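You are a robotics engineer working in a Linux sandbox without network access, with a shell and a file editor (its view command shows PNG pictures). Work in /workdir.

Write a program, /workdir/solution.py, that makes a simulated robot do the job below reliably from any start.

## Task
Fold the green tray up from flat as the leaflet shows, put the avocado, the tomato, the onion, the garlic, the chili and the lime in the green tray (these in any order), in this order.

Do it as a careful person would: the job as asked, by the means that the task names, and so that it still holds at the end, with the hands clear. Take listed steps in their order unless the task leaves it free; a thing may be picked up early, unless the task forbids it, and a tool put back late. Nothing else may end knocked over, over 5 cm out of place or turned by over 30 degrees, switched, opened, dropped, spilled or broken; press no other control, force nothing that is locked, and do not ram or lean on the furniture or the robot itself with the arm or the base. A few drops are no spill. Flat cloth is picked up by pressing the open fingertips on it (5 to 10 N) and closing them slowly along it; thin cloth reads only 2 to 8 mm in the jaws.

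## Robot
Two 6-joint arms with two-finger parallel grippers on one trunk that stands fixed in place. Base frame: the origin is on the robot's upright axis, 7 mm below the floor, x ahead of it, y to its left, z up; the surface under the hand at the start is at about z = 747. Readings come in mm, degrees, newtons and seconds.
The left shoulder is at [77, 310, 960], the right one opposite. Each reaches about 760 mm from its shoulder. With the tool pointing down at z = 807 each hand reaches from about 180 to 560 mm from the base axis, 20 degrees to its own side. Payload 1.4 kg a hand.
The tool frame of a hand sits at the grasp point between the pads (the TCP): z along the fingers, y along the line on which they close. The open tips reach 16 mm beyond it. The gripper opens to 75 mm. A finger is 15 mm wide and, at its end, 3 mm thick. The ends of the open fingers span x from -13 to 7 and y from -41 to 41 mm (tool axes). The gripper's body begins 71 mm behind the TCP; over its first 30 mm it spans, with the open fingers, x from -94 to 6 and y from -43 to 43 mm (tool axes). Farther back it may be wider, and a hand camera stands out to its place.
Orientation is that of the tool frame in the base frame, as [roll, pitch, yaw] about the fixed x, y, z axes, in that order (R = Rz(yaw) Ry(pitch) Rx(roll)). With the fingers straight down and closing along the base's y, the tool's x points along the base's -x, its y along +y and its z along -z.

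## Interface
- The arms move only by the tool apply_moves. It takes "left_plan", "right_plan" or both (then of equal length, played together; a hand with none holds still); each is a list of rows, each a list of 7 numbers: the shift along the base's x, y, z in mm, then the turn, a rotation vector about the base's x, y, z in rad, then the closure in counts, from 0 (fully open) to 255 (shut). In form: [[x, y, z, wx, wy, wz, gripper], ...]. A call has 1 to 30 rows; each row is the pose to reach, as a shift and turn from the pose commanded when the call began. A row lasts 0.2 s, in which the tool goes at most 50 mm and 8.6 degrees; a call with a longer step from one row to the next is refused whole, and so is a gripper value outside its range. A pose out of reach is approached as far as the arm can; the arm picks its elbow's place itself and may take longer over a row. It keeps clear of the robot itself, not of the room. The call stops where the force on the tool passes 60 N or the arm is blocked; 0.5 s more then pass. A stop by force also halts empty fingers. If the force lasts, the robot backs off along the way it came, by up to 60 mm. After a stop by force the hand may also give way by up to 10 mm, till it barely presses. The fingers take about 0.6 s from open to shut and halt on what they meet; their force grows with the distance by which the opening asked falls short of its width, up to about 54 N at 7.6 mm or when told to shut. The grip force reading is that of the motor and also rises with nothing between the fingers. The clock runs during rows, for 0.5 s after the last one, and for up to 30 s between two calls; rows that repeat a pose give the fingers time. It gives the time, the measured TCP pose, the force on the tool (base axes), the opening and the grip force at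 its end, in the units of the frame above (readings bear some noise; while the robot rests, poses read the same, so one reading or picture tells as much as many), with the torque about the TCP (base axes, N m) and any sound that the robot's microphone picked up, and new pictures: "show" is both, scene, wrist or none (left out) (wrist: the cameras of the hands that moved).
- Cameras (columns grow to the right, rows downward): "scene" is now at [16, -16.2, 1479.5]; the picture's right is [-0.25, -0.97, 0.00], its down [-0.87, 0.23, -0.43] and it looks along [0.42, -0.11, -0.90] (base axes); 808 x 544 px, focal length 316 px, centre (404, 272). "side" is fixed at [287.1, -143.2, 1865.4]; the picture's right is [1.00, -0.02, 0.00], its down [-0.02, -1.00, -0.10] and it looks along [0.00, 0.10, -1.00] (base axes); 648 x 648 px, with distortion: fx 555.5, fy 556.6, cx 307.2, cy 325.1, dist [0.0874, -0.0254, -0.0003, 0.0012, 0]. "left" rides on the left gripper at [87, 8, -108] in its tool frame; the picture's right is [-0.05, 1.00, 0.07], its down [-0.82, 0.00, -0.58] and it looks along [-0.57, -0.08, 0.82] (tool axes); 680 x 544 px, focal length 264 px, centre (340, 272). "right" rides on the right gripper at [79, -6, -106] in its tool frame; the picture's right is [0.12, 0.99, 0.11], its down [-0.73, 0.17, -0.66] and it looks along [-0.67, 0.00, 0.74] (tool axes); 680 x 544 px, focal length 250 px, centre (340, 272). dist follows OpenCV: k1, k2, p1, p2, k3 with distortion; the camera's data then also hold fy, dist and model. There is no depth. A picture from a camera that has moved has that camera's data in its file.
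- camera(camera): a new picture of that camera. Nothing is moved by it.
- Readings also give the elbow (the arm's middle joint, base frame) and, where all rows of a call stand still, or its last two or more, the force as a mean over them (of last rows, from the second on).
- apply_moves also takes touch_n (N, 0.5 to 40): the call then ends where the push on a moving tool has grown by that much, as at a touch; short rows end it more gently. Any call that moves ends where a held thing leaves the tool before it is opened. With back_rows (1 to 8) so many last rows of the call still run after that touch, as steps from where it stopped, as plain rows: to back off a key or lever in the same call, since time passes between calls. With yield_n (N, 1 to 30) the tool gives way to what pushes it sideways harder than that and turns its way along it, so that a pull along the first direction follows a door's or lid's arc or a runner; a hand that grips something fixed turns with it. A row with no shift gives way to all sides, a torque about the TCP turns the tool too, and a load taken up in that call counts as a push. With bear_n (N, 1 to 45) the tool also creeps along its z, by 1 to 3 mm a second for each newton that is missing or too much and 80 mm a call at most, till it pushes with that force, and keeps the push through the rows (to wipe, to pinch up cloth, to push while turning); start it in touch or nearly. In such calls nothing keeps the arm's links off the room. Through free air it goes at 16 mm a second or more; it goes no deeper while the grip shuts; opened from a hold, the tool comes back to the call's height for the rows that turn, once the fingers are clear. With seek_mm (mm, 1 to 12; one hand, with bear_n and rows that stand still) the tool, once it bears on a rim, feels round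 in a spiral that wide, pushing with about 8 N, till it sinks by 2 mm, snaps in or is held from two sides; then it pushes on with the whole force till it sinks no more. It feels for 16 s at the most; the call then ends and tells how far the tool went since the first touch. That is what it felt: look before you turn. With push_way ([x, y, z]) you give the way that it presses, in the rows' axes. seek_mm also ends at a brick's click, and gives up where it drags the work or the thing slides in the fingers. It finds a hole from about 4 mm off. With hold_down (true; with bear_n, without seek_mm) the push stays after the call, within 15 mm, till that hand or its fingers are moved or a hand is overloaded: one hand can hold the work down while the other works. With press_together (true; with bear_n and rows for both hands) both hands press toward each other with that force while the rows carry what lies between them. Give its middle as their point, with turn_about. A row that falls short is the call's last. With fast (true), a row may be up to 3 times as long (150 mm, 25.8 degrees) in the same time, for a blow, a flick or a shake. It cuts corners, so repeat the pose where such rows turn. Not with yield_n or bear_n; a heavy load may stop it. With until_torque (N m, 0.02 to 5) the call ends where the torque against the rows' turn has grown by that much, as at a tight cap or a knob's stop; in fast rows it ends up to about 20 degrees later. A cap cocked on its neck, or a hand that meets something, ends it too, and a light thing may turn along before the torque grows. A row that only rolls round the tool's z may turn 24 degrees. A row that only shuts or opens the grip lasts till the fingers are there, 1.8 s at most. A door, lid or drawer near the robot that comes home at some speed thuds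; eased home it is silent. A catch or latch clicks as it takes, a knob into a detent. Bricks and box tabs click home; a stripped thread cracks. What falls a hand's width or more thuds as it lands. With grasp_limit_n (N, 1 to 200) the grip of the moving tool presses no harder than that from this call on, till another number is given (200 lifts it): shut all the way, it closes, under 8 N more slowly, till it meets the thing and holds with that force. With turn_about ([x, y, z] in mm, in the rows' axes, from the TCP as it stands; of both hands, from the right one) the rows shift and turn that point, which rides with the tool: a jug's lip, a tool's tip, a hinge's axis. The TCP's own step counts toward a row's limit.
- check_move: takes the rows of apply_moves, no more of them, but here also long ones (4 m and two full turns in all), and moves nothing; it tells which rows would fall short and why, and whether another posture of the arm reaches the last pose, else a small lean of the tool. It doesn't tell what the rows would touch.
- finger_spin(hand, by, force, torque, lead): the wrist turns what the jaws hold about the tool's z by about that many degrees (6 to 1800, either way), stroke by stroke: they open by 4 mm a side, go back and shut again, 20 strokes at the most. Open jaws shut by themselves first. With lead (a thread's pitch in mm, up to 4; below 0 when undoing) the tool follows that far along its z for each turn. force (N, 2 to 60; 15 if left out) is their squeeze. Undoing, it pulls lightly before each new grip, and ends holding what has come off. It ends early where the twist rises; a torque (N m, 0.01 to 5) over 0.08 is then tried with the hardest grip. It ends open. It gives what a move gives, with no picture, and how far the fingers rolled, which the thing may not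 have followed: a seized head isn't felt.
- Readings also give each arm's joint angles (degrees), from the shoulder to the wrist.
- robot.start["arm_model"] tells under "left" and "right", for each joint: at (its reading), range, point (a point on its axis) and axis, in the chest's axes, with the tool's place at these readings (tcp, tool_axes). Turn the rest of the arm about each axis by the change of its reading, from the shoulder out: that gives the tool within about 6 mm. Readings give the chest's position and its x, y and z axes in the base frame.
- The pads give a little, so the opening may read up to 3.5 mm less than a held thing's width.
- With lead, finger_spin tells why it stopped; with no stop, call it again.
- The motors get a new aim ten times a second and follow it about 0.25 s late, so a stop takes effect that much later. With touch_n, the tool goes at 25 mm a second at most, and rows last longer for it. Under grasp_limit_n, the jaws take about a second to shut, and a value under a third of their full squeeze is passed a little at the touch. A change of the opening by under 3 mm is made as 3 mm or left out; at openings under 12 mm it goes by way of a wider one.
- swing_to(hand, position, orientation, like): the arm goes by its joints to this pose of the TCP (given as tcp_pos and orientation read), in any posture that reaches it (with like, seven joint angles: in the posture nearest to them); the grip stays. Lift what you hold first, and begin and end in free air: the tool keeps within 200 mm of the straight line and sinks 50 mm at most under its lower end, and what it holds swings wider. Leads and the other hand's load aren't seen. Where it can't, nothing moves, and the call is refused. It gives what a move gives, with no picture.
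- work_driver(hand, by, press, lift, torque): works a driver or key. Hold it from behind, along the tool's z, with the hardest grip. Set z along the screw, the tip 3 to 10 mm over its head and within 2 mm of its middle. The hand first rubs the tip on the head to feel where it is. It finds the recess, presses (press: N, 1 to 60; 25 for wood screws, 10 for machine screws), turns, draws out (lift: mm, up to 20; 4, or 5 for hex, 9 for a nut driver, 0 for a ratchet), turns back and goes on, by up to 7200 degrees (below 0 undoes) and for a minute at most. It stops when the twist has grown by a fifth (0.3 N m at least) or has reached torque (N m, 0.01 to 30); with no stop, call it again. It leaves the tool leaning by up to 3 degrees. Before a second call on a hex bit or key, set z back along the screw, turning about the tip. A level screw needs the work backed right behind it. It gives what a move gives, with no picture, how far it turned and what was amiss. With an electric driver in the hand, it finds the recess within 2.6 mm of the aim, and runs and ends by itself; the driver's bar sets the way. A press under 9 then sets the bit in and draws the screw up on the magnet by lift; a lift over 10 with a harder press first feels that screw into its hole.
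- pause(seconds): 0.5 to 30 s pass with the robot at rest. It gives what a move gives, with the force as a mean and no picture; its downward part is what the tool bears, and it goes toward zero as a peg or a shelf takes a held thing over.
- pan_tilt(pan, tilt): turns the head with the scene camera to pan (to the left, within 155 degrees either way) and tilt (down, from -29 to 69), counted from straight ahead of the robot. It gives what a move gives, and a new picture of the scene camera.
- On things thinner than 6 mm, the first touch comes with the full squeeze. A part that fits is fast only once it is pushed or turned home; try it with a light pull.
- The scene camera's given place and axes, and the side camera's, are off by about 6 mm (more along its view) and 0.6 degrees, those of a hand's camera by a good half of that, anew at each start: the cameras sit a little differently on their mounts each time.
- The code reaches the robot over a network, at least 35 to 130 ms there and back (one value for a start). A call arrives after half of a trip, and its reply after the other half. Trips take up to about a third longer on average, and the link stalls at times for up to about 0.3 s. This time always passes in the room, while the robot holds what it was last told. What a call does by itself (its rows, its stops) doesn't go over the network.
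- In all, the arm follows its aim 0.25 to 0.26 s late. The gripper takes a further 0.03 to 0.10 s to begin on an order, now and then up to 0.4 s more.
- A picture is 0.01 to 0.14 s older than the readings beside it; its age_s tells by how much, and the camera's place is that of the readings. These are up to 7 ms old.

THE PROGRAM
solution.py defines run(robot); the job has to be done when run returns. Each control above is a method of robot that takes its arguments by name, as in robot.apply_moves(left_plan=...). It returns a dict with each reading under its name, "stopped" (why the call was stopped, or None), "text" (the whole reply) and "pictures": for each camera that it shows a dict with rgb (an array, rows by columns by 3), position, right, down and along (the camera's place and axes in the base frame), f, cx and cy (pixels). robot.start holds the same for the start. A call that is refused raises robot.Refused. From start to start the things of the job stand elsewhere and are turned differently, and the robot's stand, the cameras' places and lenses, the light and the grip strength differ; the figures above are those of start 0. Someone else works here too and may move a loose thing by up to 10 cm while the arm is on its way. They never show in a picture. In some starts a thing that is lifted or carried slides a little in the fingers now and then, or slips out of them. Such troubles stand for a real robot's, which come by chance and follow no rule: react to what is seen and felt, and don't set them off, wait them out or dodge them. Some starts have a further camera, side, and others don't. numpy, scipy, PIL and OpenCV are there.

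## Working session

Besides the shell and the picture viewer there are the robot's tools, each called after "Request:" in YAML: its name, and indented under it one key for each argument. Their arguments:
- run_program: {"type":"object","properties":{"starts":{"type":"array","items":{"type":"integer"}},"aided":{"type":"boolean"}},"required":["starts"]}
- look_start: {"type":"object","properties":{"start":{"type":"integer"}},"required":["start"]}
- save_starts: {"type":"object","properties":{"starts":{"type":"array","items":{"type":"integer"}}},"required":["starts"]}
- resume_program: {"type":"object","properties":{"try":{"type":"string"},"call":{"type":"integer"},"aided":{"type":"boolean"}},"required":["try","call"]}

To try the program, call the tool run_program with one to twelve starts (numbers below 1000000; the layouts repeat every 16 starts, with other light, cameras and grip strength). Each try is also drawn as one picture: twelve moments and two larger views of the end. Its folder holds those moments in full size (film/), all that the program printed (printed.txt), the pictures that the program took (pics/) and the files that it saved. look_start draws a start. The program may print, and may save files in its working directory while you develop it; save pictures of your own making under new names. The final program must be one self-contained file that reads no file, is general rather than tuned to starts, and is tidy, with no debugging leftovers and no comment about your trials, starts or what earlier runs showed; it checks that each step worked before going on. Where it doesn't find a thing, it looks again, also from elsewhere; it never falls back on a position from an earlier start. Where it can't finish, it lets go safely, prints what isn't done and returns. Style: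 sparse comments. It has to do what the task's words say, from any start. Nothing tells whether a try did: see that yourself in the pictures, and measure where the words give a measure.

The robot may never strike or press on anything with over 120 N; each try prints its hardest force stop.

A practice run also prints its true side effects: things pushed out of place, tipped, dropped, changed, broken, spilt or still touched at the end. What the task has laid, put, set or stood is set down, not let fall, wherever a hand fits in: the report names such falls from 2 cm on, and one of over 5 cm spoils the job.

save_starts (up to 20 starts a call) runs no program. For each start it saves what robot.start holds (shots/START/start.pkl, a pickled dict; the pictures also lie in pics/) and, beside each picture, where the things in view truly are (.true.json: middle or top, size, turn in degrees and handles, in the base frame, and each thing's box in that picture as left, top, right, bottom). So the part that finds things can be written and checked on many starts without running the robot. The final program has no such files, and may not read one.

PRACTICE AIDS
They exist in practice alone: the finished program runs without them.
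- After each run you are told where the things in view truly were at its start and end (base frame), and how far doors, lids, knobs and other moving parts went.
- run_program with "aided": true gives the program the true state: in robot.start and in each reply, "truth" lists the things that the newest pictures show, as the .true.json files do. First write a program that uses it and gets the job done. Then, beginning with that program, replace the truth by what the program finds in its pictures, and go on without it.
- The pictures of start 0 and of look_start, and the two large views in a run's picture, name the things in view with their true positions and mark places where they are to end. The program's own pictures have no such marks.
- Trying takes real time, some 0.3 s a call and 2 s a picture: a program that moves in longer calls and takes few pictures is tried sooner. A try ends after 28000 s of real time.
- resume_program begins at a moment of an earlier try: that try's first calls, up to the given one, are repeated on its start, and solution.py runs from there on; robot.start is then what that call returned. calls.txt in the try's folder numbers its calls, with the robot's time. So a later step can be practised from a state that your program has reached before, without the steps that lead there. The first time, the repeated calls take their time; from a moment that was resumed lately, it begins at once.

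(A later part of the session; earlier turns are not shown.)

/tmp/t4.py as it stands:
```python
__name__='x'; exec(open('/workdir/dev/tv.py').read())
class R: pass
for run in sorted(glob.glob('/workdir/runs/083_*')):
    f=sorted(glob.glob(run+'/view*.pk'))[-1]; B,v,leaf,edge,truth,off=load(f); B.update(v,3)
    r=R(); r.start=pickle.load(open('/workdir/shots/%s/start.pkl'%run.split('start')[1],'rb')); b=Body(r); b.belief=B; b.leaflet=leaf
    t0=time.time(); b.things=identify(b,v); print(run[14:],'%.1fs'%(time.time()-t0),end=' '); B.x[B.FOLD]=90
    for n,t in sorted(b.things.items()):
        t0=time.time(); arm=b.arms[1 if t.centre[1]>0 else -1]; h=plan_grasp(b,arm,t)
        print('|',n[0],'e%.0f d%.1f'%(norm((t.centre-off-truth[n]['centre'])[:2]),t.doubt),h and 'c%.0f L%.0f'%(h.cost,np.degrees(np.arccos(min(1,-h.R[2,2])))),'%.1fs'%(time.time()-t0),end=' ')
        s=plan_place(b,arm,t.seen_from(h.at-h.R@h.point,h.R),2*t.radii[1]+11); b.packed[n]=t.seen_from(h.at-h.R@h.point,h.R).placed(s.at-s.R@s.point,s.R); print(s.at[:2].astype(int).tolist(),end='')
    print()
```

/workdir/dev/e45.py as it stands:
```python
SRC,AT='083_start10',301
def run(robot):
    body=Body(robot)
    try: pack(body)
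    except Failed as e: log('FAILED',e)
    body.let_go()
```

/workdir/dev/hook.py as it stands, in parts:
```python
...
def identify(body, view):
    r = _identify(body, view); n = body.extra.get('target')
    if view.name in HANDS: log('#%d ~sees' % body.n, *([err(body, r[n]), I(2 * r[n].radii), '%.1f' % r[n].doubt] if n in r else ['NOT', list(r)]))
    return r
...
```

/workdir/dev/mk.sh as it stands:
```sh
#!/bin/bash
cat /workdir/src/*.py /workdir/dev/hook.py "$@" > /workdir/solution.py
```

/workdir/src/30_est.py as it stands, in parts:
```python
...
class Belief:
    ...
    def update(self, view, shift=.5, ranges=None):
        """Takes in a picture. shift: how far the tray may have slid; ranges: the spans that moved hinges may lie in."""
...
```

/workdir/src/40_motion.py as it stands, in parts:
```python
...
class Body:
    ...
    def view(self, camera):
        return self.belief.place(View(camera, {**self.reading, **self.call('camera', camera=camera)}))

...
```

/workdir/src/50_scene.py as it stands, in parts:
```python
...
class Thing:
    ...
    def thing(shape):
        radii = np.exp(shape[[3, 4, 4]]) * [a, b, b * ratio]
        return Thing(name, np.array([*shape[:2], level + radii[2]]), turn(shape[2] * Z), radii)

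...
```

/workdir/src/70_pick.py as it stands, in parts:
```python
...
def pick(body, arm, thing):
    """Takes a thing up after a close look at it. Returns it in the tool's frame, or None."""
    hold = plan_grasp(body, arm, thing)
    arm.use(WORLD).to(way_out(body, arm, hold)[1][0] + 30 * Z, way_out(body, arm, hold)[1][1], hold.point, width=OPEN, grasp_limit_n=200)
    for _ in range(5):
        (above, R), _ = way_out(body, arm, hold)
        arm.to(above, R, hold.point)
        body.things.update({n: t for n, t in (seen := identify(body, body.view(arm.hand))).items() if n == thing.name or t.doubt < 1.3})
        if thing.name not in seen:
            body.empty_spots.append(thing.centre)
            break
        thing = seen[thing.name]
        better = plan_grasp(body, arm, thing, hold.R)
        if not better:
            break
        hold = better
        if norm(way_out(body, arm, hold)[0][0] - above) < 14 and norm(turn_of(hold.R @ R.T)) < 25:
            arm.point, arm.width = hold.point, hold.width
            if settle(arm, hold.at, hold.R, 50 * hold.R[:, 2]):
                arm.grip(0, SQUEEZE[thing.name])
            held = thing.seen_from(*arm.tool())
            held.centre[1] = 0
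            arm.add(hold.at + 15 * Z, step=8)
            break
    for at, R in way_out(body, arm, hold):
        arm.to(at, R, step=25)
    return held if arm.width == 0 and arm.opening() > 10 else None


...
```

```bash
cd /workdir && cat src/20_card.py src/30_est.py
```

```text
# ---------------------------------------------------------------- the card
# Tray frame: x towards the back wall, y along the tray to the left, z up from the table.

CARD = 3.
HALF_WIDTH, HALF_LENGTH, EAR_ROOT, WALL, RIM, INNER = 86.5, 133.3, 130., 53.3, 6.8, 50.2
FLAP = WALL + RIM + INNER
INSIDE = np.array([HALF_WIDTH, HALF_LENGTH - RIM]) - CARD / 2


class Panel:
    """A stiff part of the blank, given flat, with samples along its edges (which run anticlockwise)."""

    def __init__(self, parent, pivot, axis, corners, cuts, mirror):
        self.parent, self.pivot, self.axis = parent, np.array([*np.multiply(pivot, mirror), CARD / 2]), axis
        self.solid = Solid([(*np.multiply(c, mirror), z) for c in corners for z in (0, CARD)])
        rows = []
        for line, flips in cuts:
            for a, b in zip(np.array(line, float), line[1:]):
                d = unit(b - a)
                for t in np.linspace(0, 1, max(5, round(norm(b - a) / 3)) + 1)[1:-1]:
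                    rows += [[*(a + t * (b - a)) * m, CARD / 2, d[1] * m[0], -d[0] * m[1], 0] for m in np.multiply(flips, mirror)]
        self.points, self.normals = np.hsplit(np.reshape(rows, (-1, 6)), 2)


def make_panels():
    once, both_x, both_y = [(1, 1)], [(1, 1), (-1, 1)], [(1, 1), (1, -1)]
    edge, top, rim, end = HALF_WIDTH + WALL, HALF_LENGTH + WALL, HALF_LENGTH + WALL + RIM, HALF_LENGTH + FLAP
    slot = [(28.2, 123.8), (28.2, 129.1), (64.3, 129.1), (64.3, 123.8), (28.2, 123.8)]
    ear = [(138, EAR_ROOT), (133.7, 188), (122.2, 211.6), (94, 211.6), (90.7, 207), (90.7, EAR_ROOT)]

    def strip(x0, y0, x1, y1):
        return [(-x0, y0), (x0, y0), (x1, y1), (-x1, y1)]

    panels = {'floor': Panel(None, (0, 0), Z, strip(HALF_WIDTH, -HALF_LENGTH, HALF_WIDTH, HALF_LENGTH),
                             [(slot, both_x + [(1, -1), (-1, -1)])], (1, 1))}
    for s in (1, -1):
        wall = [(x, y) for x in (HALF_WIDTH, edge) for y in (-EAR_ROOT, EAR_ROOT)]
        panels['wall', s] = Panel('floor', (HALF_WIDTH, 0), -s * Y, wall,
                                  [([(edge, 0), (edge, EAR_ROOT)], both_y), ([(85, EAR_ROOT), (85, 0)], both_y)], (s, 1))
        for t in (1, -1):
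            panels['ear', s, t] = Panel(('wall', s), (0, EAR_ROOT), t * X, ear, [(ear, once)], (s, t))
        panels['outer', s] = Panel('floor', (0, HALF_LENGTH), s * X, strip(88, HALF_LENGTH, 88, top),
                                   [([(88.3, HALF_LENGTH + 4), (88.3, top)], both_x), ([(0, 132), (80, 132)], both_x)], (1, s))
        panels['rim', s] = Panel(('outer', s), (0, top), s * X, strip(84.5, top, 84.5, rim),
                                 [([(0, top - 1.5), (80, top - 1.5)], both_x)], (1, s))
        panels['inner', s] = Panel(('rim', s), (0, rim), s * X, strip(84.5, rim, 81.5, end),
                                   [([(84, rim), (81.1, end), (65, end)], both_x), ([(28, end), (0, end)], both_x)], (1, s))
    return panels


PANELS = make_panels()
HINGES = list(PANELS)[1:]


def ancestry(name):
    return [] if name == 'floor' else [name] + ancestry(PANELS[name].parent)


def pose_panels(origin, axes, angles):
    poses = {'floor': (origin, axes)}
    for name, angle in zip(HINGES, angles):
        panel = PANELS[name]
        p, R = poses[panel.parent]
        folded = R @ turn(angle * panel.axis)
        poses[name] = p + (R - folded) @ panel.pivot, folded
    return poses


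def edge_samples(poses, names):
    """Points on the edges, their outward directions, their panels' normals and which hinges carry them."""
    parts = [(PANELS[n].points @ poses[n][1].T + poses[n][0], PANELS[n].normals @ poses[n][1].T,
              np.tile(poses[n][1][:, 2], (len(PANELS[n].points), 1)),
              np.tile([h in ancestry(n) for h in HINGES], (len(PANELS[n].points), 1))) for n in names]
    return [np.vstack(column) for column in zip(*parts)]


def panel_solids(poses, names=PANELS):
    return [PANELS[n].solid.placed(*poses[n]) for n in names]


# ---------------------------------------------------------------- seeing the tray

def sample(image, uv):
    flat = np.asarray(uv, np.float32).reshape(len(uv), -1, 2)
    return cv2.remap(image, flat, None, cv2.INTER_LINEAR, borderMode=cv2.BORDER_REPLICATE).reshape(uv.shape[:-1] + image.shape[2:])


class View:
    """A picture, with the readings taken beside it and the best known place of its camera."""

    def __init__(self, name, reading):
        picture = reading['pictures'][name]
        self.name, self.reading = name, reading
        self.rgb = cv2.GaussianBlur(picture['rgb'].astype(np.float32), (0, 0), .7) + 3
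        self.colour = np.log(self.rgb) @ np.float32([[1, 0, 0], [-1, -1, 1], [0, 1, 0]])  # redness, blueness, brightness
        self.size = np.array(self.rgb.shape[1::-1])
        self.f, self.centre = picture['f'], np.array([picture['cx'], picture['cy']]) - .5
        axes = np.column_stack([picture['right'], picture['down'], picture['along']])
        self.told = np.array(picture['position'], float), Rotation.from_matrix(axes).as_matrix()
        self.eye, self.axes = self.told
        self.card, self.robot = np.array([-.4, -.3, 4.5]), []

    def project(self, points):
        d = (points - self.eye) @ self.axes
        return self.centre + self.f * d[..., :2] / np.maximum(d[..., 2:], 1e-3)

    def rays(self, uv):
        return (uv - self.centre) / self.f @ self.axes[:, :2].T + self.axes[:, 2]

    def on_level(self, uv, z):
        rays = self.rays(uv)
        return self.eye + rays * (z - self.eye[2]) / np.minimum(rays[..., 2:], -1e-3)

    def inside(self, uv, border=4):
        return ((uv > border) & (uv < self.size - 1 - border)).all(-1)

    def shows(self, points):
        return self.inside(self.project(points)) & (first_hit(self.robot, self.eye, points - self.eye, 3) > 1)

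    def cover(self, solids, grow):
        """The pixels that show these bodies."""
        uv = np.stack(np.meshgrid(*(np.arange(.5, n, 2) for n in self.size)), -1)
        rays, covered = self.rays(uv), np.zeros(uv.shape[:2], bool)
        for solid in solids:
            corners, depth = self.project(solid.points), ((solid.points - self.eye) @ self.axes[:, 2]).min()
            margin = 3 * grow * self.f / depth if depth > 10 else np.inf
            near = ((uv > corners.min(0) - margin) & (uv < corners.max(0) + margin)).all(-1)
            covered[near] |= np.isfinite(solid.entry(self.eye, rays[near], grow))
        return covered.repeat(2, 0).repeat(2, 1)[:self.size[1], :self.size[0]]

    def find_edges(self, points, outward, normals, slot, card, reach):
        """Looks across each edge sample, as far as reach (px), for where its green face ends."""
        facing = np.sign(dot(self.eye - points, normals))[:, None] * normals
        points = points + CARD / 2 * facing
        uv = self.project(points)
        across = unit(self.project(points + np.cross(normals, outward)) - uv)[:, ::-1] * [1, -1]
        spread = dot(self.project(points + outward) - uv, across)
        across *= np.sign(spread)[:, None]
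        cut = dot(self.project(points - CARD * facing) - uv, across)
        depth = (points - self.eye) @ self.axes[:, 2]
        behind = first_hit(card, self.eye, self.rays(uv + (np.maximum(cut, 0) + 2.5)[:, None] * across)) - depth
        before = first_hit(card, self.eye, self.rays(uv)) - depth
        contrast = (cut > 1) | np.isinf(behind) | slot
        usable = self.shows(points) & (abs(spread) > np.where(slot, .3, .12)) & (before > -3) & (behind > np.where(slot, -12, 12))
        reach = np.broadcast_to(reach, len(uv))
        steps = np.arange(-np.ceil(reach.max()) - 2, np.ceil(reach.max()) + 2.1, .5)
        shift, found = np.zeros(len(uv)), np.zeros(len(uv), bool)
        if usable.any():
            red, green, _ = np.moveaxis(sample(self.rgb, uv[usable, None] + steps[:, None] * across[usable, None]), 2, 0)
            excess = np.maximum(green - np.exp(-self.card[0] - .42) * red, -2)
            hue = np.log(green / red) + self.card[0]
            by_hue = contrast[usable, None]
            fade = np.minimum(hue[:, :-8] - hue[:, 8:], .45) / .45 * (excess[:, 8:] < .6 * excess[:, :-8])
            shade = np.minimum(abs(np.log(green[:, :-8] / green[:, 8:])) / .3, 1)
            score = np.where(by_hue, fade, shade) * (hue[:, :-8] > -.25)
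            score = cv2.blur(score, (5, 1))
            away = abs(steps[4:-4]) / reach[usable, None]
            rows = np.arange(len(score))
            best = (score * (1 - .5 * away ** 2) * (away <= 1)).argmax(1)
            slope = np.where(by_hue, np.maximum(-np.diff(excess), 0), abs(np.diff(green)))
            weights = slope[rows[:, None], best[:, None] + np.arange(8)] ** 2 + 1e-9
            shift[usable] = steps[4 + best] + weights @ np.linspace(-1.75, 1.75, 8) / weights.sum(1)
            found[usable] = score[rows, best] > .4
        return dict(points=points, across=across, hit=uv + shift[:, None] * across, shift=shift,
                    found=found & self.inside(uv + shift[:, None] * across), due=usable & contrast)


class Match:
    """How well a state accounts for the edges in a picture."""

    def __init__(self, x, info, edges):
        self.x, self.info, self.edges = x, info, edges
        self.hits, self.misses = edges['found'].sum(), (edges['due'] & ~edges['found']).sum()

    def __gt__(self, other):
        return self.hits - self.misses / 2 > other.hits - other.misses / 2


class Belief:
    """Kalman estimate of the tray's place and fold angles and of the errors in the arms' and cameras' readings."""
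    TRAY, FOLD, TRUNK, HEAD, JITTER = (np.arange(a, b) for a, b in ((0, 4), (4, 16), (16, 22), (58, 64), (64, 70)))
    ARM = {'left': np.arange(22, 40), 'right': np.arange(40, 58)}  # joint offsets, joint flex, camera mount

    def __init__(self):
        self.x = np.zeros(70)
        self.x[:3] = 400, 0, 742
        for part in self.ARM.values():
            self.x[part[6:12]] = .08, .08, .08, .45, .45, .5
        arm = [1.5, 1.5, 1.5, 3, 3, 3, .03, .03, .03, .12, .12, .2, 2.5, 2.5, 2.5, .3, .3, .3]
        self.cov = np.diag(np.square([50, 50, 15, 20] + [.05] * 12 + [3, 3, 3, .6, 1, 1.2] + arm * 2 + [6, 6, 9, .9, .6, .6] + [1] * 6))
        self.card = {}

    def forget(self, part, spread, value=None):
        self.cov[part, :] = self.cov[:, part] = 0
        self.cov[part, part] = np.square(spread)
        if value is not None:
            self.x[part] = value

    def blur(self, part, spread):
        self.cov[part, part] += np.square(spread)

    def tray(self, x=None):
        x = self.x if x is None else x
        return x[:3].copy(), turn(x[3] * Z)

    def angle(self, *name):
        return self.x[self.FOLD[HINGES.index(name)]]

    def panels(self, x=None):
        x = self.x if x is None else x
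        return pose_panels(*self.tray(x), x[self.FOLD])

    def folded(self, name, point):
        """Where a point of the flat blank now is in the tray's frame."""
        p, R = pose_panels(0 * Z, np.eye(3), self.x[self.FOLD])[name]
        return p + R @ point

    def tool(self, hand, reading, x=None):
        """Where the tool truly is."""
        x = self.x if x is None else x
        offset, flex, _ = x[self.ARM[hand]].reshape(3, 6)
        q = inverse(hand, *read_pose(reading, hand))
        force = np.array(reading[hand + '_wrist_force'])
        weight, load = torques(hand, q, force, reading[hand + '_moment'])
        p, R = forward(hand, q + offset + flex * (weight + load * np.clip(norm(force) / 6 - .5, 0, 1)))[:2]
        lean = turn(x[self.TRUNK[3:]])
        return CHEST + x[self.TRUNK[:3]] + lean @ (p - CHEST), lean @ R

    def joints_for(self, hand, p, R, push=0 * Z, point=0 * Z):
        """The joint command that brings the tool truly to a pose while a point of it pushes with a force."""
        offset, flex, _ = self.x[self.ARM[hand]].reshape(3, 6)
        lean = turn(self.x[self.TRUNK[3:]])
        q = inverse(hand, CHEST + lean.T @ (p - CHEST - self.x[self.TRUNK[:3]]), lean.T @ R)
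        weight, load = torques(hand, q, -push, np.cross(R @ point, -push) / 1000)
        command = q - offset - flex * (weight + load) - SERVO_GIVE * load
        return command, min(slack(command), q[2] - JOINT_RANGE[2, 0])

    def camera(self, view, x):
        eye, axes = view.told
        if view.name in HANDS:
            (p0, R0), (p, R) = read_pose(view.reading, view.name), self.tool(view.name, view.reading, x)
            mount = x[self.ARM[view.name][12:]]
            eye, axes = p + R @ (R0.T @ (eye - p0) + mount[:3]), R @ turn(mount[3:]) @ R0.T @ axes
        else:
            eye, axes = eye + axes @ x[self.HEAD[:3]], axes @ turn(x[self.HEAD[3:]])
        return eye + x[self.JITTER[:3]], turn(x[self.JITTER[3:]]) @ axes

    def place(self, view):
        """Gives a new picture its camera's place and the robot's parts that may hide things in it."""
        load = norm(view.reading[view.name + '_wrist_force']) if view.name in HANDS else 0
        self.forget(self.JITTER, np.repeat([.9, .22], 3) * max(1, load / 8), 0)
        view.eye, view.axes = self.camera(view, self.x)
        view.robot = []
        for hand in HANDS:
            view.robot += hand_solids(*self.tool(hand, view.reading), view.reading[hand + '_grip_width'])[:4 + (hand != view.name)]
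            if hand != view.name:
                view.robot += link_solids(hand, inverse(hand, *read_pose(view.reading, hand)))
        view.card = self.card.get(view.name, view.card)
        return view

    def camera_slopes(self, view, x):
        parts = np.r_[self.TRUNK, self.ARM[view.name]] if view.name in HANDS else self.HEAD
        eye, axes = self.camera(view, x)
        slopes = np.zeros((6, len(x)))
        for i in np.r_[parts, self.JITTER]:
            moved, turned = self.camera(view, x + .01 * (np.arange(len(x)) == i))
            spin = turned @ axes.T
            slopes[:, i] = np.r_[moved - eye, spin[2, 1], spin[0, 2], spin[1, 0]] / .01
        return slopes

    def fit(self, view, names, reaches, start):
        """Fits the named panels' edges to the picture, from coarse to fine."""
        x, prior = start.copy(), np.linalg.inv(self.cov)
        slopes = self.camera_slopes(view, x)
        for reach in reaches:
            view.eye, view.axes = self.camera(view, x)
            if reach == 4:
                slopes = self.camera_slopes(view, x)
            poses = self.panels(x)
            points, outward, normals, carried = edge_samples(poses, names)
            seen = view.find_edges(points, outward, normals, ~carried.any(1), panel_solids(poses), reach)
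            ok = seen['found']
            points, across, miss = seen['points'][ok], seen['across'][ok], seen['shift'][ok]
            local = (points - view.eye) @ view.axes
            pull = np.c_[across, -dot(across, local[:, :2]) / local[:, 2]] * view.f / local[:, 2:] @ view.axes.T
            J = -np.c_[pull, np.cross(points - view.eye, pull)] @ slopes
            J[:, self.TRAY] = np.c_[pull, np.cross(points - x[:3], pull)[:, 2] * RAD]
            for i, name in enumerate(HINGES):
                (p, R), panel = poses[name], PANELS[name]
                J[:, self.FOLD[i]] = np.cross(points - p - R @ panel.pivot, pull) @ R @ panel.axis * RAD * carried[ok, i]
            noise = np.hypot(1.2, 1.2 * view.f / local[:, 2])
            plausible = abs(miss + J @ (x - self.x)) < 4 * np.sqrt(dot(J @ self.cov, J)) + noise
            step = np.zeros(len(x))
            for share in (.5, .3, .2, .15):
                scale = np.maximum(share * reach, noise / 2.5)
                weights = plausible / (1 + ((miss - J @ step) / scale) ** 2) ** 2 / (2.5 * scale) ** 2
                info = prior + J.T @ (J * weights[:, None])
                step = np.linalg.solve(info, J.T @ (weights * miss) + prior @ (self.x - x))
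            x += step
        seen['found'][np.flatnonzero(ok)] = abs(miss - J @ step) < noise
        return Match(x, info, seen)

    def sweep(self, view, name, angles, names):
        """How well the named panels' edges show in the picture at each angle of a hinge."""
        x, i = self.x.copy(), self.FOLD[HINGES.index(name)]
        poses = self.panels(x)
        fixed = panel_solids(poses, [n for n in PANELS if name not in ancestry(n)])
        (p, R), panel = poses[name], PANELS[name]
        pivot = p + R @ panel.pivot
        turns = np.array([turn((a - x[i]) * R @ panel.axis) for a in angles])
        points, outward, normals, _ = edge_samples(poses, names)
        points, outward, normals = (np.einsum('aij,nj->ani', turns, v[::2]).reshape(-1, 3) for v in (points - pivot, outward, normals))
        seen = view.find_edges(points + pivot, outward, normals, False, fixed, 4)
        score = np.where(seen['found'], 1.4 * np.exp(-(seen['shift'] / 3) ** 2) - .4, -.4 * seen['due'])
        return score.reshape(len(angles), -1).sum(1)

    def guesses(self, view, ranges):
        """The likeliest sets of angles for the hinges that have been moved."""
        if not ranges:
            return [(0, self.x.copy())]
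        name, *rest = sorted(ranges, key=HINGES.index)
        angles = np.arange(ranges[name][0], ranges[name][1] + 1, 1.)
        names = [n for n in HINGES if name in ancestry(n) and not set(ancestry(n)) & set(rest)]
        score = self.sweep(view, name, angles, names) - 2 * ((angles - angles.mean()) / len(angles)) ** 2
        i, found = self.FOLD[HINGES.index(name)], []
        for _ in range(2):
            best = score.argmax()
            self.x[i] = angles[best]
            found += [(score[best] + s, x) for s, x in self.guesses(view, {n: ranges[n] for n in rest})]
            top, score[abs(angles - angles[best]) < 6] = score[best], -np.inf
            if score.max() < .6 * top:
                break
        return sorted(found, key=lambda f: -f[0])[:3]

    def observe(self, part, slopes, miss, noise):
        J = np.zeros((len(miss), len(self.x)))
        J[:, part] = slopes
        gain = self.cov @ J.T @ np.linalg.inv(J @ self.cov @ J.T + noise ** 2 * np.eye(len(miss)))
        self.x = self.x + gain @ miss
        self.cov = self.cov - gain @ J @ self.cov
        self.cov = (self.cov + self.cov.T) / 2

    def sight_fingertips(self, view):
        """The shut fingertips, seen against the card, tell how the camera sits on the hand."""
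        self.place(view)
        p, R = self.tool(view.name, view.reading)
        tip = p + R @ [6, 0, 16]
        uv = view.project(tip)
        up = unit(uv - view.project(tip - R[:, 2]))
        side = np.array([-up[1], up[0]])
        steps = np.arange(-16, 16.1, .25)
        red, green, _ = np.moveaxis(sample(view.rgb, uv + steps[:, None, None] * up + steps[:, None] * side), 2, 0)
        excess = green - np.exp(-view.card[0] - .42) * red
        finger = excess < .55 * np.median(excess[-12:])
        rows = np.flatnonzero(finger.sum(1) < 10)
        if len(rows) and 16 < rows[0] < len(steps) - 16 and finger[rows[0] + 6:].mean() < .01:
            end = np.flatnonzero(finger[rows[0] - 8])
            if 18 < len(end) < 48 and np.ptp(end) < 48:
                slopes = np.array([view.project(tip - axis) - uv for axis in R.T]).T
                self.observe(self.ARM[view.name][12:15], slopes, steps[rows[0]] * up + steps[end].mean() * side, .8)
                return True
        return False

    def update(self, view, shift=.5, ranges=None):
        """Takes in a picture. shift: how far the tray may have slid; ranges: the spans that moved hinges may lie in."""
        ranges = ranges or {}
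        self.blur(self.TRAY, [shift, shift, .02, shift / 3])
        self.blur(self.FOLD, np.where(abs(self.x[self.FOLD]) > 3, 1.5, .1))
        for name, (low, high) in ranges.items():
            self.forget(self.FOLD[HINGES.index(name)], high - low, (low + high) / 2)
        self.place(view)
        origin, axes = self.tray()
        floor = origin + np.array(box(range(-70, 71, 10), range(-110, 111, 10), [CARD])) @ axes.T
        colours = sample(view.colour, view.project(floor))[view.shows(floor)]
        if len(colours) > 30 and np.percentile(colours[:, 0], 40) < -.2:
            view.card = self.card[view.name] = np.percentile(colours, 40, axis=0)
        swept = {name: span for name, span in ranges.items() if np.ptp(span) > 30}
        reaches, still = (40, 25, 14, 8, 4, 3), [n for n in PANELS if not set(ancestry(n)) & set(swept)]
        fits = []
        for offset in itertools.product((0, 22, -22), repeat=2):
            fits.append(self.fit(view, still, reaches, self.x + np.pad(offset, (0, len(self.x) - 2))))
            if fits[-1].hits > max(60, 4 * fits[-1].misses):
                break
        best = max(fits)
        if swept:
            before, self.x = self.x, best.x
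            starts = self.guesses(view, swept)
            self.x = before
            best = max(self.fit(view, PANELS, reaches[2:], start) for _, start in starts)
        view.match, view.fits = best, best.hits > max(60, 1.5 * best.misses)
        if view.fits:
            self.x, self.cov = best.x, np.linalg.inv(best.info)
        view.eye, view.axes = self.camera(view, self.x)
        return view.fits
```

```bash
cd /workdir && cat src/55_slide.py src/60_fold.py dev/e32.py dev/lg.sh dev/sum.sh; sed -n 1,30p dev/tv.py
```

```text
# ---------------------------------------------------------------- laying the blank ready

def calibrate(body, arm):
    """Looks at the flat blank from several postures, which shows how far the arm's readings are off."""
    belief, s = body.belief, arm.side
    for along, height, yaw, lean in ((90, 110, 0, (0, 0)), (20, 70, 0, (-15, -20)), (130, 70, 20, (15, 15)), (0, 70, 50, (-25, 0)),
                                     (110, 80, 90, (15, -10)), (20, 60, 90, (0, 25)), (60, 40, 90, (-20, 0))):
        origin, axes = belief.tray()
        at = origin + axes @ [np.clip(370 - origin[0], -85, 0), s * along, height]
        R = turn([s * lean[0], lean[1], 0]) @ turn(-s * yaw * Z) @ DOWN
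        for _ in range(8):
            if arm.use(WORLD).joints(at, R)[1] > 6:
                arm.to(at, R, width=0)
                belief.sight_fingertips(body.look(arm.hand, .05))
                break
            at = at + 25 * unit([160 - at[0], 300 * s - at[1], 0]) + 4 * Z
    arm.park()


def plan_slide(body):
    """A way (rows of x, y, yaw) past the other things to where both arms can fold the blank."""
    pitch, half = np.array([8, 10, 2.5]), np.array([20, 20, 24])
    poses = body.belief.x[[0, 1, 3]] + (np.stack(np.indices(2 * half + 1), -1) - half) * pitch
    middle, spin = poses @ [1, 1j, 0], np.exp(1j * poses[..., 2] * RAD)

    def placed(x, y):
        at = middle + spin * (x + 1j * y)
        return np.stack([at.real, at.imag, np.full(at.shape, body.belief.x[2])], -1)

    def overlap(point, radius, areas):
        at = (point @ [1, 1j, 0] - middle) / spin
        beyond = [np.stack([abs(at.real) - x, abs(at.imag) - y], -1) for x, y in areas]
        return np.maximum(radius - np.min([norm(np.maximum(b, 0)) + np.minimum(b.max(-1), 0) for b in beyond], axis=0), 0)

    blank, work = ((140, 212), (88, 246)), ((144, 216), (92, 250), (30, 276), (168, 110))
    toll, crowding = np.zeros(middle.shape), []
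    for thing in body.things.values():
        ends = [thing.centre + s * (thing.radii[0] - thing.radii[1]) * thing.axes[:, 0] for s in (1, -1)]
        toll += np.max([overlap(end, thing.radii[1] + 8, blank) for end in ends], axis=0) ** 2 / 20
        crowding.append(np.max([overlap(end, thing.radii[1] + 12, work) for end in ends], axis=0))
    if body.leaflet:
        foot = np.linspace(*body.leaflet.points[[0, 2]], 18)
        toll += np.max([overlap(point, 25, blank) for point in foot], axis=0) ** 2 / 4
    inward, edge = body.table_edge
    overhang = np.max([edge - placed(-HALF_WIDTH, y) @ inward for y in (-100, 100)], axis=0)
    wall, ear, floor = ([norm((placed(x, s * y) - [60, 300 * s, 0])[..., :2]) for s in (1, -1)] for x, y in ((140, 90), (120, 193), (45, 115)))
    if body.stage == 'far wall':
        faults = [overhang - 28, np.min(wall, axis=0) - 462, 2 * (348 - poses[..., 0])]
    else:
        faults = [overhang + 10, np.max(ear, axis=0) - 485, np.max(floor, axis=0) - 485, 2 * (384 - poses[..., 0]), *crowding]
    faults += [1.5 * (abs(poses[..., 2]) - 3), poses[..., 0] - 400]
    steps = norm(np.stack(np.indices((3, 3, 3)), -1) - 1) * 4
    cost = np.full(toll.shape, 1e9)
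    cost[tuple(half)] = 0
    for _ in range(40):
        cost = np.minimum(cost, grey_erosion(cost, structure=-steps, mode='nearest') + toll)
    total = cost + toll + sum(np.maximum(fault, 0) ** 2 for fault in faults)
    cells = [np.add(np.unravel_index(total[1:-1, 1:-1, 1:-1].argmin(), 2 * half - 1), 1)]
    cost = np.pad(cost, 1, constant_values=np.inf)
    while (cells[-1] != half).any():
        around = cost[tuple(slice(i, i + 3) for i in cells[-1])] + np.where(steps, steps, np.inf)
        cells.append(cells[-1] + np.unravel_index(around.argmin(), around.shape) - 1)
    return np.array([poses[tuple(cell)] for cell in cells[::-1]])


def slide_blank(body, way, press=7):
    """Slides the blank with a fingertip on each end. The wrists lag under the drag and catch up as the press eases."""
    belief, tracks = body.belief, {}
    way = uniform_filter1d(np.pad(np.repeat(way, 3, axis=0), ((4, 4), (0, 0)), 'edge'), 9, axis=0)
    for s, arm in body.arms.items():
        xs = [50 * sx for sx in (-1, 1) if belief.angle('wall', sx) < 15] + [0]
        flat = max(belief.angle('outer', s), belief.angle('ear', 1, s), belief.angle('ear', -1, s)) < 15
        spots = box(xs, (160 * s, 218 * s), [CARD]) if flat else [(-15, 90 * s, CARD)]
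        choices = [np.array([[x, y, belief.x[2]] + turn(yaw * Z) @ spot for x, y, yaw in way]) for spot in spots]
        track = tracks[s] = min(choices, key=lambda t: max(abs(norm(t[:, :2] - [60, 300 * s]) - 350).max(), 420 - t[:, 0].min()))
        arm.rise(100)
        arm.to(track[0] + 100 * Z, arm.reaching(track[0]), width=0, grasp_limit_n=10)
        arm.add(track[0] + 12 * Z)
        arm.add(track[0], step=5)
        arm.to(track[0], push=-press * Z, step=5)
    for s, arm in body.arms.items():
        for last, at in zip(tracks[s], tracks[s][1:]):
            arm.add(at, arm.reaching(at), push=press * (.4 * (at - last) / max(norm(at - last), 2.5) - Z))
        for share in np.linspace(1, 0, 10):
            arm.add(at, push=-press * share * Z)
        for height in (.5, 1, 1.5, 2, 3, 5, 10, 30, 65, 100):
            arm.add(at + height * Z)
    body.run_both()
    belief.x[[0, 1, 3]] = way[-1]
    if not all([body.look('left', 20).fits, body.look('right', 2).fits]):
        find_tray(body)


def lay_ready(body):
    lag = 0
    for _ in range(4):
        survey(body)
        way = plan_slide(body)
        if len(way) <= 2:
            break
        way += np.linspace(0, np.clip(way[-1] - way[0], -lag, lag), len(way))
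        slide_blank(body, way)
        lag = np.minimum(abs(way[-1] - body.belief.x[[0, 1, 3]]) * .6, [10, 10, 4])
    body.workplace = body.belief.tray()


# ---------------------------------------------------------------- folding

# How a panel is pried up. Rows: its angle, the hand's roll, the opening, the push inwards and upwards.
WALL_COURSE = np.array([(0, 19, 66, 13, 4), (12, 19, 60, 15, 4), (28, 19, 54, 15, 2), (60, 10, 30, 11, 0), (88, 10, 30, 8, 0)])
FLAP_COURSE = np.array([(0, 19, 40, 6, 2), (8, 24, 40, 5.5, 2.5), (25, 40, 40, 4, 2.5), (50, 40, 40, 4, 2), (64, 30, 35, 4, 1)])


def leaning_out(arm, angle):
    return turn(-angle * arm.side * X) @ arm.sideways


def at_end(arm, inward, height):
    """A point on the tray's middle line, given from the fold of the end wall on the arm's side."""
    return np.array([0, arm.side * (HALF_LENGTH - inward), height])


def inspect(body, arm, ranges, sx=0):
    """Looks along the tray from beyond its end, where the walls, the ears and the end flap all show."""
    for attempt in range(4):
        if attempt:
            body.belief.blur(body.belief.FOLD, 7)
        if attempt > 1:
            find_tray(body)
        arm.rise(105)
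        arm.other.steady()
        arm.use().to([30 * sx, arm.side * (170 + 15 * abs(sx)), 110 + 15 * attempt], leaning_out(arm, 15 + 7 * abs(sx)), width=0, grasp_limit_n=200)
        if body.look(arm.hand, 6, ranges).fits:
            return
    raise Failed('the tray does not look as it should')


def strayed(belief, frame):
    """Whether the tray has slid well away from where it stood."""
    origin, axes = belief.tray()
    return norm(origin - frame[0]) > 18 or norm(turn_of(axes.T @ frame[1])) > 7


def hold_down(body, arm, x, y, roll=0):
    """Keeps the tray in place with a fingertip on its floor."""
    spot = np.array([x, y, CARD])
    if strayed(body.belief, body.workplace):
        lay_ready(body)
    if not arm.stance or norm(arm.stance[0] - spot) > 1 or strayed(body.belief, arm.frame):
        arm.other.park()
        inspect(body, arm, {})
        arm.use().to(spot + 100 * Z, turn(roll * Y) @ leaning_out(arm, 35 if roll else 27), CORNER)
        arm.to(spot + 12 * Z)
        arm.to(spot - Z, step=6)
        arm.brace(spot, 30)


def pry(body, arm, fold, edge, upright, lean, course, effort, press):
    """Lifts a panel by its free edge till it keeps a bend. The fingertip bites on the edge with one corner and
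    rocks onto its other corner, which raises the edge far enough for the pad to scoop it up."""
    out, across, length = unit((edge - fold) * [1, 1, 0]), upright[:, 0], norm(edge - fold)
    rest, top = max(np.arcsin(edge[2] / length) / RAD, 0), course[-1][0]

    def pose(angle, gap, below, push=None, rocked=1., step=40.):
        roll, width, inward, up = (np.interp(angle, course[:, 0], column) for column in course.T[1:])
        inward, up = push or (effort * inward, up)
        yaw, roll, tilt = (np.interp(rocked, (0, .5, 1), v) for v in ((9, 9, -1), (9, 9, roll), (-5, 15, lean)))
        arm.add(fold + (length * cos(angle) + gap) * out + max(length * sin(angle) - below, 0) * Z,
                turn(yaw * np.cross(across, out)) @ turn(roll * np.cross(Z, out)) @ turn(tilt * np.cross(Z, across)) @ upright,
                CORNER + width / 2 * (out @ upright), up * Z - inward * out, width, step)
        return arm

    rocking, low = (0, .5, .8, 1) if edge[2] < 6 else [1], edge[2] < 9
    arm.rise(90)
    arm.use()
    pose(rest, 10, min(edge[2] - 85, -22), (0, 0)).run()
    pose(rest, 10, -22, (0, 0)).run()
    body.look(arm.hand, 1)
    arm.use()
    pose(rest, 7, -8, (0, 0), rocking[0]).run()
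    pose(rest, 7, 11, (0, -5 * low), rocking[0], 5).run()
    press -= np.clip(arm.force()[2] - 8.5, -3, 4)
    for rocked in rocking:
        pose(rest, 0, 11, (13 * effort, -press) if low else None, rocked, 6).run()
    for angle in np.linspace(rest + 5, top, 14):
        pose(angle, -angle * length / 2000, np.interp(angle, (8, 35), (np.clip(edge[2], 3, 11), 11)), step=4)
    arm.run()
    for share in (.8, .6, .45):
        pose(top * share, 4, 11, (0, 0), step=12)
    pose(top * .45, 18, -15, (0, 0), step=12).run()


def crease_wall(body, arm, sx, y, far):
    """Folds a started wall far over and holds it there, so that it springs back to nearly upright."""
    rest = body.belief.angle('wall', sx)

    def behind(angle):
        return np.array([sx * (HALF_WIDTH + 42 * cos(angle) + 5 * sin(angle)), y, 1.5 + 42 * sin(angle) - 3 * cos(angle)])

    def under_edge(angle, gap):
        return np.array([sx * (HALF_WIDTH + WALL * cos(angle) + gap), y, WALL * sin(angle) - 14])

    def rolled(angle):
        return turn(sx * np.clip((angle - 80) / 3, 0, 20) * Y) @ leaning_out(arm, 28)

    arm.rise(85)
    arm.grip(0, 200)
    arm.use().to([*under_edge(rest, 14)[:2], 85], rolled(0), CORNER)
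    arm.add(under_edge(rest, 14), step=20)
    for angle in np.arange(rest, 80, 10):
        arm.add(under_edge(angle, 5), push=-4 * sx * X, step=8)
    for angle in np.linspace(90, far, 7):
        arm.add(behind(angle), rolled(angle), push=8 * np.array([-sx * sin(angle), 0, cos(angle)]), step=10)
    arm.to(behind(far), push=np.array([-sx * 6, 0, -14]), step=8)
    body.call('pause', seconds=10)
    for angle in np.linspace(far - 6, 60, 6):
        arm.add(behind(angle), rolled(angle), step=15)
    arm.to(behind(60) + 50 * Z)
    inspect(body, arm, {('wall', sx): (10, 110), ('ear', sx, 1): (-45, 5), ('ear', sx, -1): (-45, 5)}, sx)


def fold_ear(body, arm, sx, far):
    """Sweeps an ear well past square, so that it stays turned in."""
    wall, rest = body.belief.angle('wall', sx), body.belief.angle('ear', sx, arm.side)

    def behind(angle, along=52, up=20):
        return np.array([sx * (HALF_WIDTH + up * cos(wall) - along * sin(angle) * sin(wall)), arm.side * (EAR_ROOT + along * cos(angle)),
                         1.5 + up * sin(wall) + along * sin(angle) * cos(wall)])

    def rolled(angle):  # the tip has to lead: a push on the ear's top would dig its foot into the card
        return turn(sx * np.interp(angle, (-30, 0, 55, 100), (5, 22, 22, 0)) * Y) @ leaning_out(arm, 25)

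    arm.rise(90)
    arm.use().to([*behind(rest - 25)[:2], 90], rolled(rest - 25), width=0, grasp_limit_n=200)
    arm.add(behind(rest - 25) + 5 * Z, step=20)
    for stretch in np.array_split([*np.linspace(rest - 10, far, 12), far, far], 4):
        for angle in stretch:
            push = np.array([-2 * sx * cos(angle), -2 * arm.side * sin(angle), 1.5 * (5 < angle < 90)])
            arm.add(behind(angle), rolled(angle), push=push, step=12)
        arm.run()
        if norm(arm.force()) > 13:
            break
    for angle in np.linspace(angle, angle / 3, 7):
        arm.add(behind(angle), step=15)
    arm.to([*behind(angle)[:2], 95])
    inspect(body, arm, {('ear', sx, arm.side): (-20, 110)})


def roll_over(body, arm):
    """Sweeps the flap up and over the ears with the back of a finger, and ends with the jaws astride the double wall."""
    def sweep(inward, height, width, ahead, up):
        arm.add(at_end(arm, inward, height), DOWN, TIP - arm.side * (width / 2 + 1.5) * Y, up * Z - arm.side * ahead * Y, width, 6)

    arm.rise(110)
    arm.use().to(at_end(arm, -124, 115), DOWN, width=0, grasp_limit_n=200)
    arm.add(at_end(arm, -126, 25), step=20)
    for waypoint in ((-120, 6, 0, 0, 0), (-108, 6, 0, 2, 0), (-99, 27, 0, 3, 1), (-87, 46, 0, 4, 1), (-72, 63, 0, 4, 1), (-54, 75, 0, 4, 1),
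                     (-26, 79, 0, 4, 0), (0, 82, 0, 4, 0), (20, 80, 30, 4, 0), (34, 72, 58, 3, -2)):
        sweep(*waypoint)
    for inward, height, width, down in ((38, 60, 64, 4), (38, 50, 63, 4), (36, 42, 52, 4), (32, 34, 36, 4), (26, 27, 28, 4),
                                        (30, 20, 33, 1), (30, 10, 33, 1)):
        sweep(inward, height, width, 0, -down)
        arm.run()
        if arm.force()[2] > 20:
            return False
    return True


def gather(body, arm):
    """Does the same for a flap that is curled already: one finger pushes its wall upright, the other comes down on the curl."""
    arm.rise(110)
    arm.use()
    for inward, height, roll, width, ahead in ((-66, 100, 35, 72, 0), (-64, 20, 35, 72, 0), (-35, 29, 35, 72, 2), (-2, 40, 35, 72, 5),
                                               (-2, 42, 35, 48, 5), (-2, 37, 15, 42, 4), (-2, 28, 0, 32, 3), (-3, 11, 0, 33, 0)):
        arm.to(at_end(arm, inward, height), turn(-roll * arm.side * X) @ DOWN, TIP + arm.side * width / 2 * Y,
               -arm.side * ahead * Y, width, 30 if height > 90 else 7)
        if arm.force()[2] > 20:
            return False
    return True


def lock_tabs(body, arm):
    """Squeezes the double wall till its tabs stand over their slots, lets them sink in and presses them home."""
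    def rock(inward, height):
        for angle in (6, -6, 0):  # rocking lets the inner wall creep along the pad
            arm.add(at_end(arm, inward, height), turn(angle * Y) @ DOWN, step=5)
        arm.run()

    for width in (33, 28, 23, 18, 14):
        arm.add(at_end(arm, width / 2 - 2, 11), point=TIP, width=width, step=6)
    for _ in range(5):
        arm.to(at_end(arm, 6, 11), width=0, step=2, grasp_limit_n=200)
        rock(4, 12)
        if arm.opening() < 10.5:
            break
        arm.grip(arm.opening() + 4, 200)
    closed = 6 < arm.grip(0, 10) < 12
    if closed:
        rock(3.4, 4)
    arm.to(at_end(arm, 3.4, 8), step=6)
    arm.grip(40, 200)
    return closed


def press_rim(body, arm, force):
    arm.grip(0, 200)
    for inward in (3.4, -1, 8):
        arm.use().to(at_end(arm, inward, 80), arm.sideways)
        arm.to(at_end(arm, inward, 59), step=6)
        arm.to(at_end(arm, inward, 57), push=-10 * Z, step=6)
        if arm.force()[2] > 5:
            arm.to(at_end(arm, inward, 57), push=-force * Z, step=6)
            arm.to(at_end(arm, inward, 59), step=6)
            break
    arm.rise(90)


def until(done, steps, trouble):
    """Yields one step after another while the work is not done."""
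    for step in steps:
        if done():
            return
        yield step
    if not done():
        raise Failed(trouble)


def raise_wall(body, sx):
    body.stage = 'far wall' if sx > 0 else 'the rest'
    lay_ready(body)
    belief, (origin, axes) = body.belief, body.workplace
    arm = body.arms[1 if origin[1] + 140 * sx * axes[1, 0] > 0 else -1]
    y = arm.side * np.clip((160 if sx > 0 else 50) - arm.side * origin[1], -55, 95)
    hold = body, arm.other, -18 * sx, y - 12 * arm.side, -22 * sx
    for effort in until(lambda: belief.angle('wall', sx) > 32, (1, 1, 1.15, .9, 1.25, 1.1), 'a long wall would not come up'):
        hold_down(*hold)
        edge = belief.folded(('wall', sx), [sx * (HALF_WIDTH + WALL), y, 0])
        pry(body, arm, np.array([sx * HALF_WIDTH, y, 0]), edge, arm.sideways, 28, WALL_COURSE, effort, 8)
        inspect(body, arm, {('wall', sx): (0, 85)}, sx)
    for depth in until(lambda: belief.angle('wall', sx) > 79, (144, 147, 150, 154), 'a long wall does not stay up'):
        hold_down(*hold)
        crease_wall(body, arm, sx, y, depth)


def end_spans(sy, outer, rim, inner, walls, ears):
    return {('outer', sy): outer, ('rim', sy): rim, ('inner', sy): inner, ('wall', 1): walls, ('wall', -1): walls,
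            ('ear', 1, sy): ears, ('ear', -1, sy): ears}


def start_flap(body, arm):
    for press in until(lambda: body.belief.angle('outer', arm.side) > 8, (5, 3, 7, 1, 5), 'an end flap would not come up'):
        hold_down(body, arm.other, 0, -85 * arm.side)
        edge = body.belief.folded(('inner', arm.side), at_end(arm, -FLAP, 0))
        pry(body, arm, at_end(arm, 0, 0), edge, DOWN, 18, FLAP_COURSE, .95, press)
        inspect(body, arm, end_spans(arm.side, (0, 70), (-5, 55), (-3, 8), (76, 88), (60, 76)))


def tuck_ears(body, arm):
    hold_down(body, arm.other, 0, -85 * arm.side)
    inspect(body, arm, {('ear', sx, arm.side): (-45, 100) for sx in (1, -1)})
    for sx in (1, -1):
        for depth in until(lambda: body.belief.angle('ear', sx, arm.side) > 72, (140, 150, 158), 'an ear does not stay in'):
            hold_down(body, arm.other, 0, -85 * arm.side)
            fold_ear(body, arm, sx, depth)


def close_end(body, arm):
    belief, sy, clicks = body.belief, arm.side, body.clicks
    spans = end_spans(sy, (0, 100), (-45, 140), (30, 60), (80, 90), (70, 95))

    def locked():
        return body.clicks >= clicks + 2

    hold_down(body, arm.other, 0, -85 * sy)
    inspect(body, arm, spans)
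    for _ in until(locked, range(4), 'the tabs of the %s end did not click home' % arm.hand):
        start_flap(body, arm)
        hold_down(body, arm.other, 0, -85 * sy)
        curled = belief.angle('rim', sy) + belief.angle('inner', sy) > 55
        if (gather if curled else roll_over)(body, arm) and lock_tabs(body, arm):
            inspect(body, arm, dict.fromkeys(spans, (88, 91)))
            press_rim(body, arm, 17 if locked() else 26)
        inspect(body, arm, {} if locked() else spans)


def persist(step, body, *arguments):
    """Takes a step, and after a mishap lets go and begins it anew."""
    for last in (False, False, True):
        try:
            return step(body, *arguments)
        except Failed as trouble:
            if last:
                raise
            print('Beginning a step anew: %s.' % trouble)
            body.let_go()


def fold_tray(body):
    find_tray(body)
    for arm in body.arms.values():
        persist(calibrate, body, arm)
    for sx in (1, -1):
        persist(raise_wall, body, sx)
    for step, sides in ((tuck_ears, (1, -1)), (start_flap, (-1, 1)), (close_end, (1, -1))):
        for side in sides:
            persist(step, body, body.arms[side])


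def run(robot):
    body=Body(robot)
    try: fold_tray(body)
    except Failed as e: log('FAILED',e)
    body.let_go()
#!/bin/bash
cat ${1:-$(/workdir/dev/last.sh)}/log.txt | grep -v " ~calibrate \| ~pry \| ~slide_blank l\| hold_down . [0-9][0-9][0-9]/[0-9][0-9]\? " | sed 's/\.0,/,/g; s/\.0\]/]/g; s/\. / /g; s/\.\]/]/g; s/  */ /g; s/\[ /[/g; s/ (the readings are.*//; s/the force on the tool passed its limit at//; s/the arm would meet//; s/ tip\[-*[0-9]* -*1[678][0-9] 1[01][0-9]\].*//; s/ (1 is at the shoulder)//; s/; the commanded pose.*//; s/ hand OOR: row [0-9, ]*(row [0-9]*:/ OOR/' | cut -c1-150 | head -${2:-70}
#!/bin/bash
for r in $(/workdir/dev/last.sh $1); do echo "== $(basename $r)"; /workdir/dev/lg.sh $r 150 | sed 's/ T\[[-0-9 ]*\]//; s/ w[0-9][0-9] / /; s/ tip\[[-0-9 ]*\]//; s/raise_wall/rw/; s/crease_wall/cw/; s/fold_ear/fe/; s/start_flap/sf/; s/close_end/ce/; s/heard: //; s/\([0-9][0-9]*\)(\1)/\1/g' | grep -v "${2:-survey\|plan\|slide_blank\| tuck_ears }" | tr '\n' ';' ; echo; done
# tv.py 'glob of view files' [cam filter] : find things in saved views
exec(open('/workdir/dev/base.py').read())
VEG=('avocado','lime','chili','tomato','onion','garlic')
def states(run):
    out={}
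    with open(run+'/state2.pk','rb') as fh:
        try:
            while True: k,st=pickle.load(fh); out[st[0]]=st
        except EOFError: pass
    return out
_S={}
def load(f):
    cam,r,shift,ranges,(x,cov,cg)=pickle.load(open(f,'rb')); p=r['pictures'][cam]; p['rgb']=cv2.imdecode(p['rgb'],1)
    B=Belief(); B.x,B.cov,B.card=x,cov,cg; v=B.place(View(cam,r)); run=os.path.dirname(f)
    if run not in _S: _S[run]=states(run)
    k=_S[run][max(_S[run])][2].get('body',[0,None,None]); truth={t['name']:t for t in r.get('truth',[])}
    tr=_S[run][int(f[-6:-3])][1].get('green tray'); off=B.x[:3]-tr['centre']+1.5*Z if tr else 0*Z
    return B,v,k[1] and Solid(*k[1]),k[2],truth,off
SPH=unit(np.random.randn(800,3))
def draw(v,things):
    im=v.reading['pictures'][v.name]['rgb'][...,::-1].copy()
    for t in things:
        if t: cv2.polylines(im,[cv2.convexHull((v.project(t.centre+SPH*t.radii@t.axes.T)*16).astype(np.int32))],True,(255,0,255),1,cv2.LINE_AA,4); cv2.putText(im,t.name[0],tuple((v.project(t.centre)+12).astype(int).tolist()),0,.6,(255,0,0),2)
    return im
if __name__=='__main__':
    ims=[]
    for f in sorted(glob.glob('/workdir/runs/'+sys.argv[1]+'/view*.pk')):
        B,v,leaf,edge,truth,off=load(f)
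        if v.name=='scene': continue
        p,R=B.tool(v.name,v.reading); n=min((k for k in VEG if k in truth),key=lambda k:norm(p+110*R[:,2]-truth[k]['centre']))
```

```bash
cd /workdir && python3 - <<'E'
s=open('src/70_pick.py').read()
s=s.replace("""        body.things.update({n: t for n, t in (seen := identify(body, body.view(arm.hand))).items() if n == thing.name or t.doubt < 1.3})
""","""        seen = identify(body, body.view(arm.hand))
        body.things.update({n: t for n, t in seen.items() if n == thing.name or t.doubt < 1.3})
""")
open('src/70_pick.py','w').write(s)
E
cat dev/base.py; time python3 /tmp/t4.py
```

```text
import os; os.environ['OMP_NUM_THREADS']='1'; os.environ['OPENBLAS_NUM_THREADS']='1'
import glob,pickle,sys,time,json
for _f in sorted(glob.glob('/workdir/src/*.py')): exec(compile(open(_f).read(),_f,'exec'))
np.set_printoptions(precision=1,suppress=True,linewidth=200)
def overlay(B,v,S=1):
    im=cv2.resize((255*(v.reading['pictures'][v.name]['rgb'][...,::-1]/255.)**.7).astype(np.uint8),None,fx=S,fy=S,interpolation=cv2.INTER_CUBIC); s=v.match.edges
    for sol in [b for h in HANDS for b in hand_solids(*B.tool(h,v.reading),v.reading[h+'_grip_width'])[:4]]:
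        d=(sol.points-v.eye)@v.axes[:,2]
        if d.min()>5: cv2.polylines(im,[cv2.convexHull(((v.project(sol.points)+.5)*S).astype(np.int32))],True,(255,128,0),1)
    for uv,g,d in zip(v.project(s['points']),s['found'],s['due']):
        if g or d: cv2.circle(im,tuple((((uv+.5)*S-.5)*16).astype(int).tolist()),20,(0,255,255) if g and d else (255,255,255) if g else (0,0,255),-1,cv2.LINE_AA,4)
    return im
def grid(ims,cols,w,name='a'):
    ims=[cv2.resize(i,(w,int(w*ims[0].shape[0]/ims[0].shape[1])),interpolation=cv2.INTER_AREA) for i in ims]
    while len(ims)%cols: ims.append(ims[0]*0)
    cv2.imwrite(f'/workdir/view/{name}.png',np.vstack([np.hstack(ims[i:i+cols]) for i in range(0,len(ims),cols)]))
083_start10 1.0s | a e5 d0.8 c5 L20 0.1s [-30, 68]| c e4 d0.8 c1 L0 0.1s [54, 76]| g e6 d0.5 c23 L60 0.6s [-42, -92]| l e4 d0.4 c5 L24 0.1s [-48, -4]| o e6 d0.7 c0 L0 0.1s [36, -84]| t e4 d1.3 c3 L8 0.2s [30, -12]
083_start11 0.7s | a e10 d1.1 c4 L8 0.1s [-30, 76]| c e2 d1.0 c11 L8 0.3s [48, 84]| g e2 d1.3 c0 L0 0.1s [-54, -76]| l e3 d0.9 c0 L0 0.1s [30, 12]| o e1 d1.0 c0 L0 0.1s [30, -92]| t e2 d1.0 c8 L36 0.3s [-48, -20]
083_start14 0.7s | a e8 d0.7 c3 L0 0.1s [-30, 68]| c e4 d1.0 c1 L0 0.1s [54, 84]| g e2 d0.4 c0 L0 0.1s [-30, -92]| l e4 d0.4 c0 L0 0.1s [30, 12]| o e2 d0.7 c8 L36 0.3s [36, -68]| t e4 d1.0 c1 L4 0.1s [-48, -20]
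083_start2 0.9s | a e6 d0.9 c1 L0 0.1s [-30, 76]| c e5 d1.0 c0 L0 0.1s [42, 76]| g e4 d0.7 c0 L0 0.1s [-48, -76]| l e3 d0.7 c0 L0 0.1s [36, 4]| o e5 d0.5 c0 L0 0.1s [36, -84]| t e3 d1.1 c3 L12 0.2s [-24, -20]
083_start4 1.1s | a e9 d0.9 c1 L4 0.1s [-30, 76]| c e3 d1.1 c2 L0 0.1s [42, 76]| g e4 d0.5 c0 L0 0.1s [-30, -92]| l e3 d0.6 c1 L0 0.1s [-48, -4]| o e6 d0.8 c5 L24 0.2s [30, -68]| t e5 d0.6 c1 L4 0.1s [36, -4]
083_start5 0.8s | a e11 d0.8 c0 L0 0.1s [-30, 76]| c e3 d0.8 c1 L0 0.1s [42, 84]| g e2 d0.5 c0 L0 0.1s [-48, -76]| l e1 d0.5 c2 L12 0.1s [36, 12]| o e2 d0.6 c15 L60 0.6s [36, -84]| t e1 d1.3 c11 L40 0.4s [-30, -20]
083_start7 0.9s | a e1 d1.2 c11 L24 0.2s [-30, 76]| c e5 d1.2 c1 L0 0.1s [42, 76]| g e4 d0.5 c0 L0 0.1s [-30, -92]| l e8 d0.7 c2 L12 0.1s [-48, -4]| o e7 d0.7 c0 L0 0.1s [36, -76]| t e7 d1.3 c1 L0 0.2s [30, -12]
083_start9 1.6s | a e12 d1.1 c3 L16 0.2s [-30, 76]| c e4 d1.0 c1 L0 0.1s [42, 76]| g e5 d0.5 c0 L0 0.1s [-30, -92]| l e7 d0.6 c1 L4 0.1s [-48, -4]| o e1 d1.2 c0 L0 0.1s [36, -92]| t e2 d1.3 c4 L4 0.7s [30, -28]
real	0m21.049s
user	0m20.300s
sys	0m0.536s
```

```bash
cd /workdir && dev/mk.sh dev/e45.py && python3 -c "import ast;ast.parse(open('solution.py').read())"
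```

```text
(no output)
```

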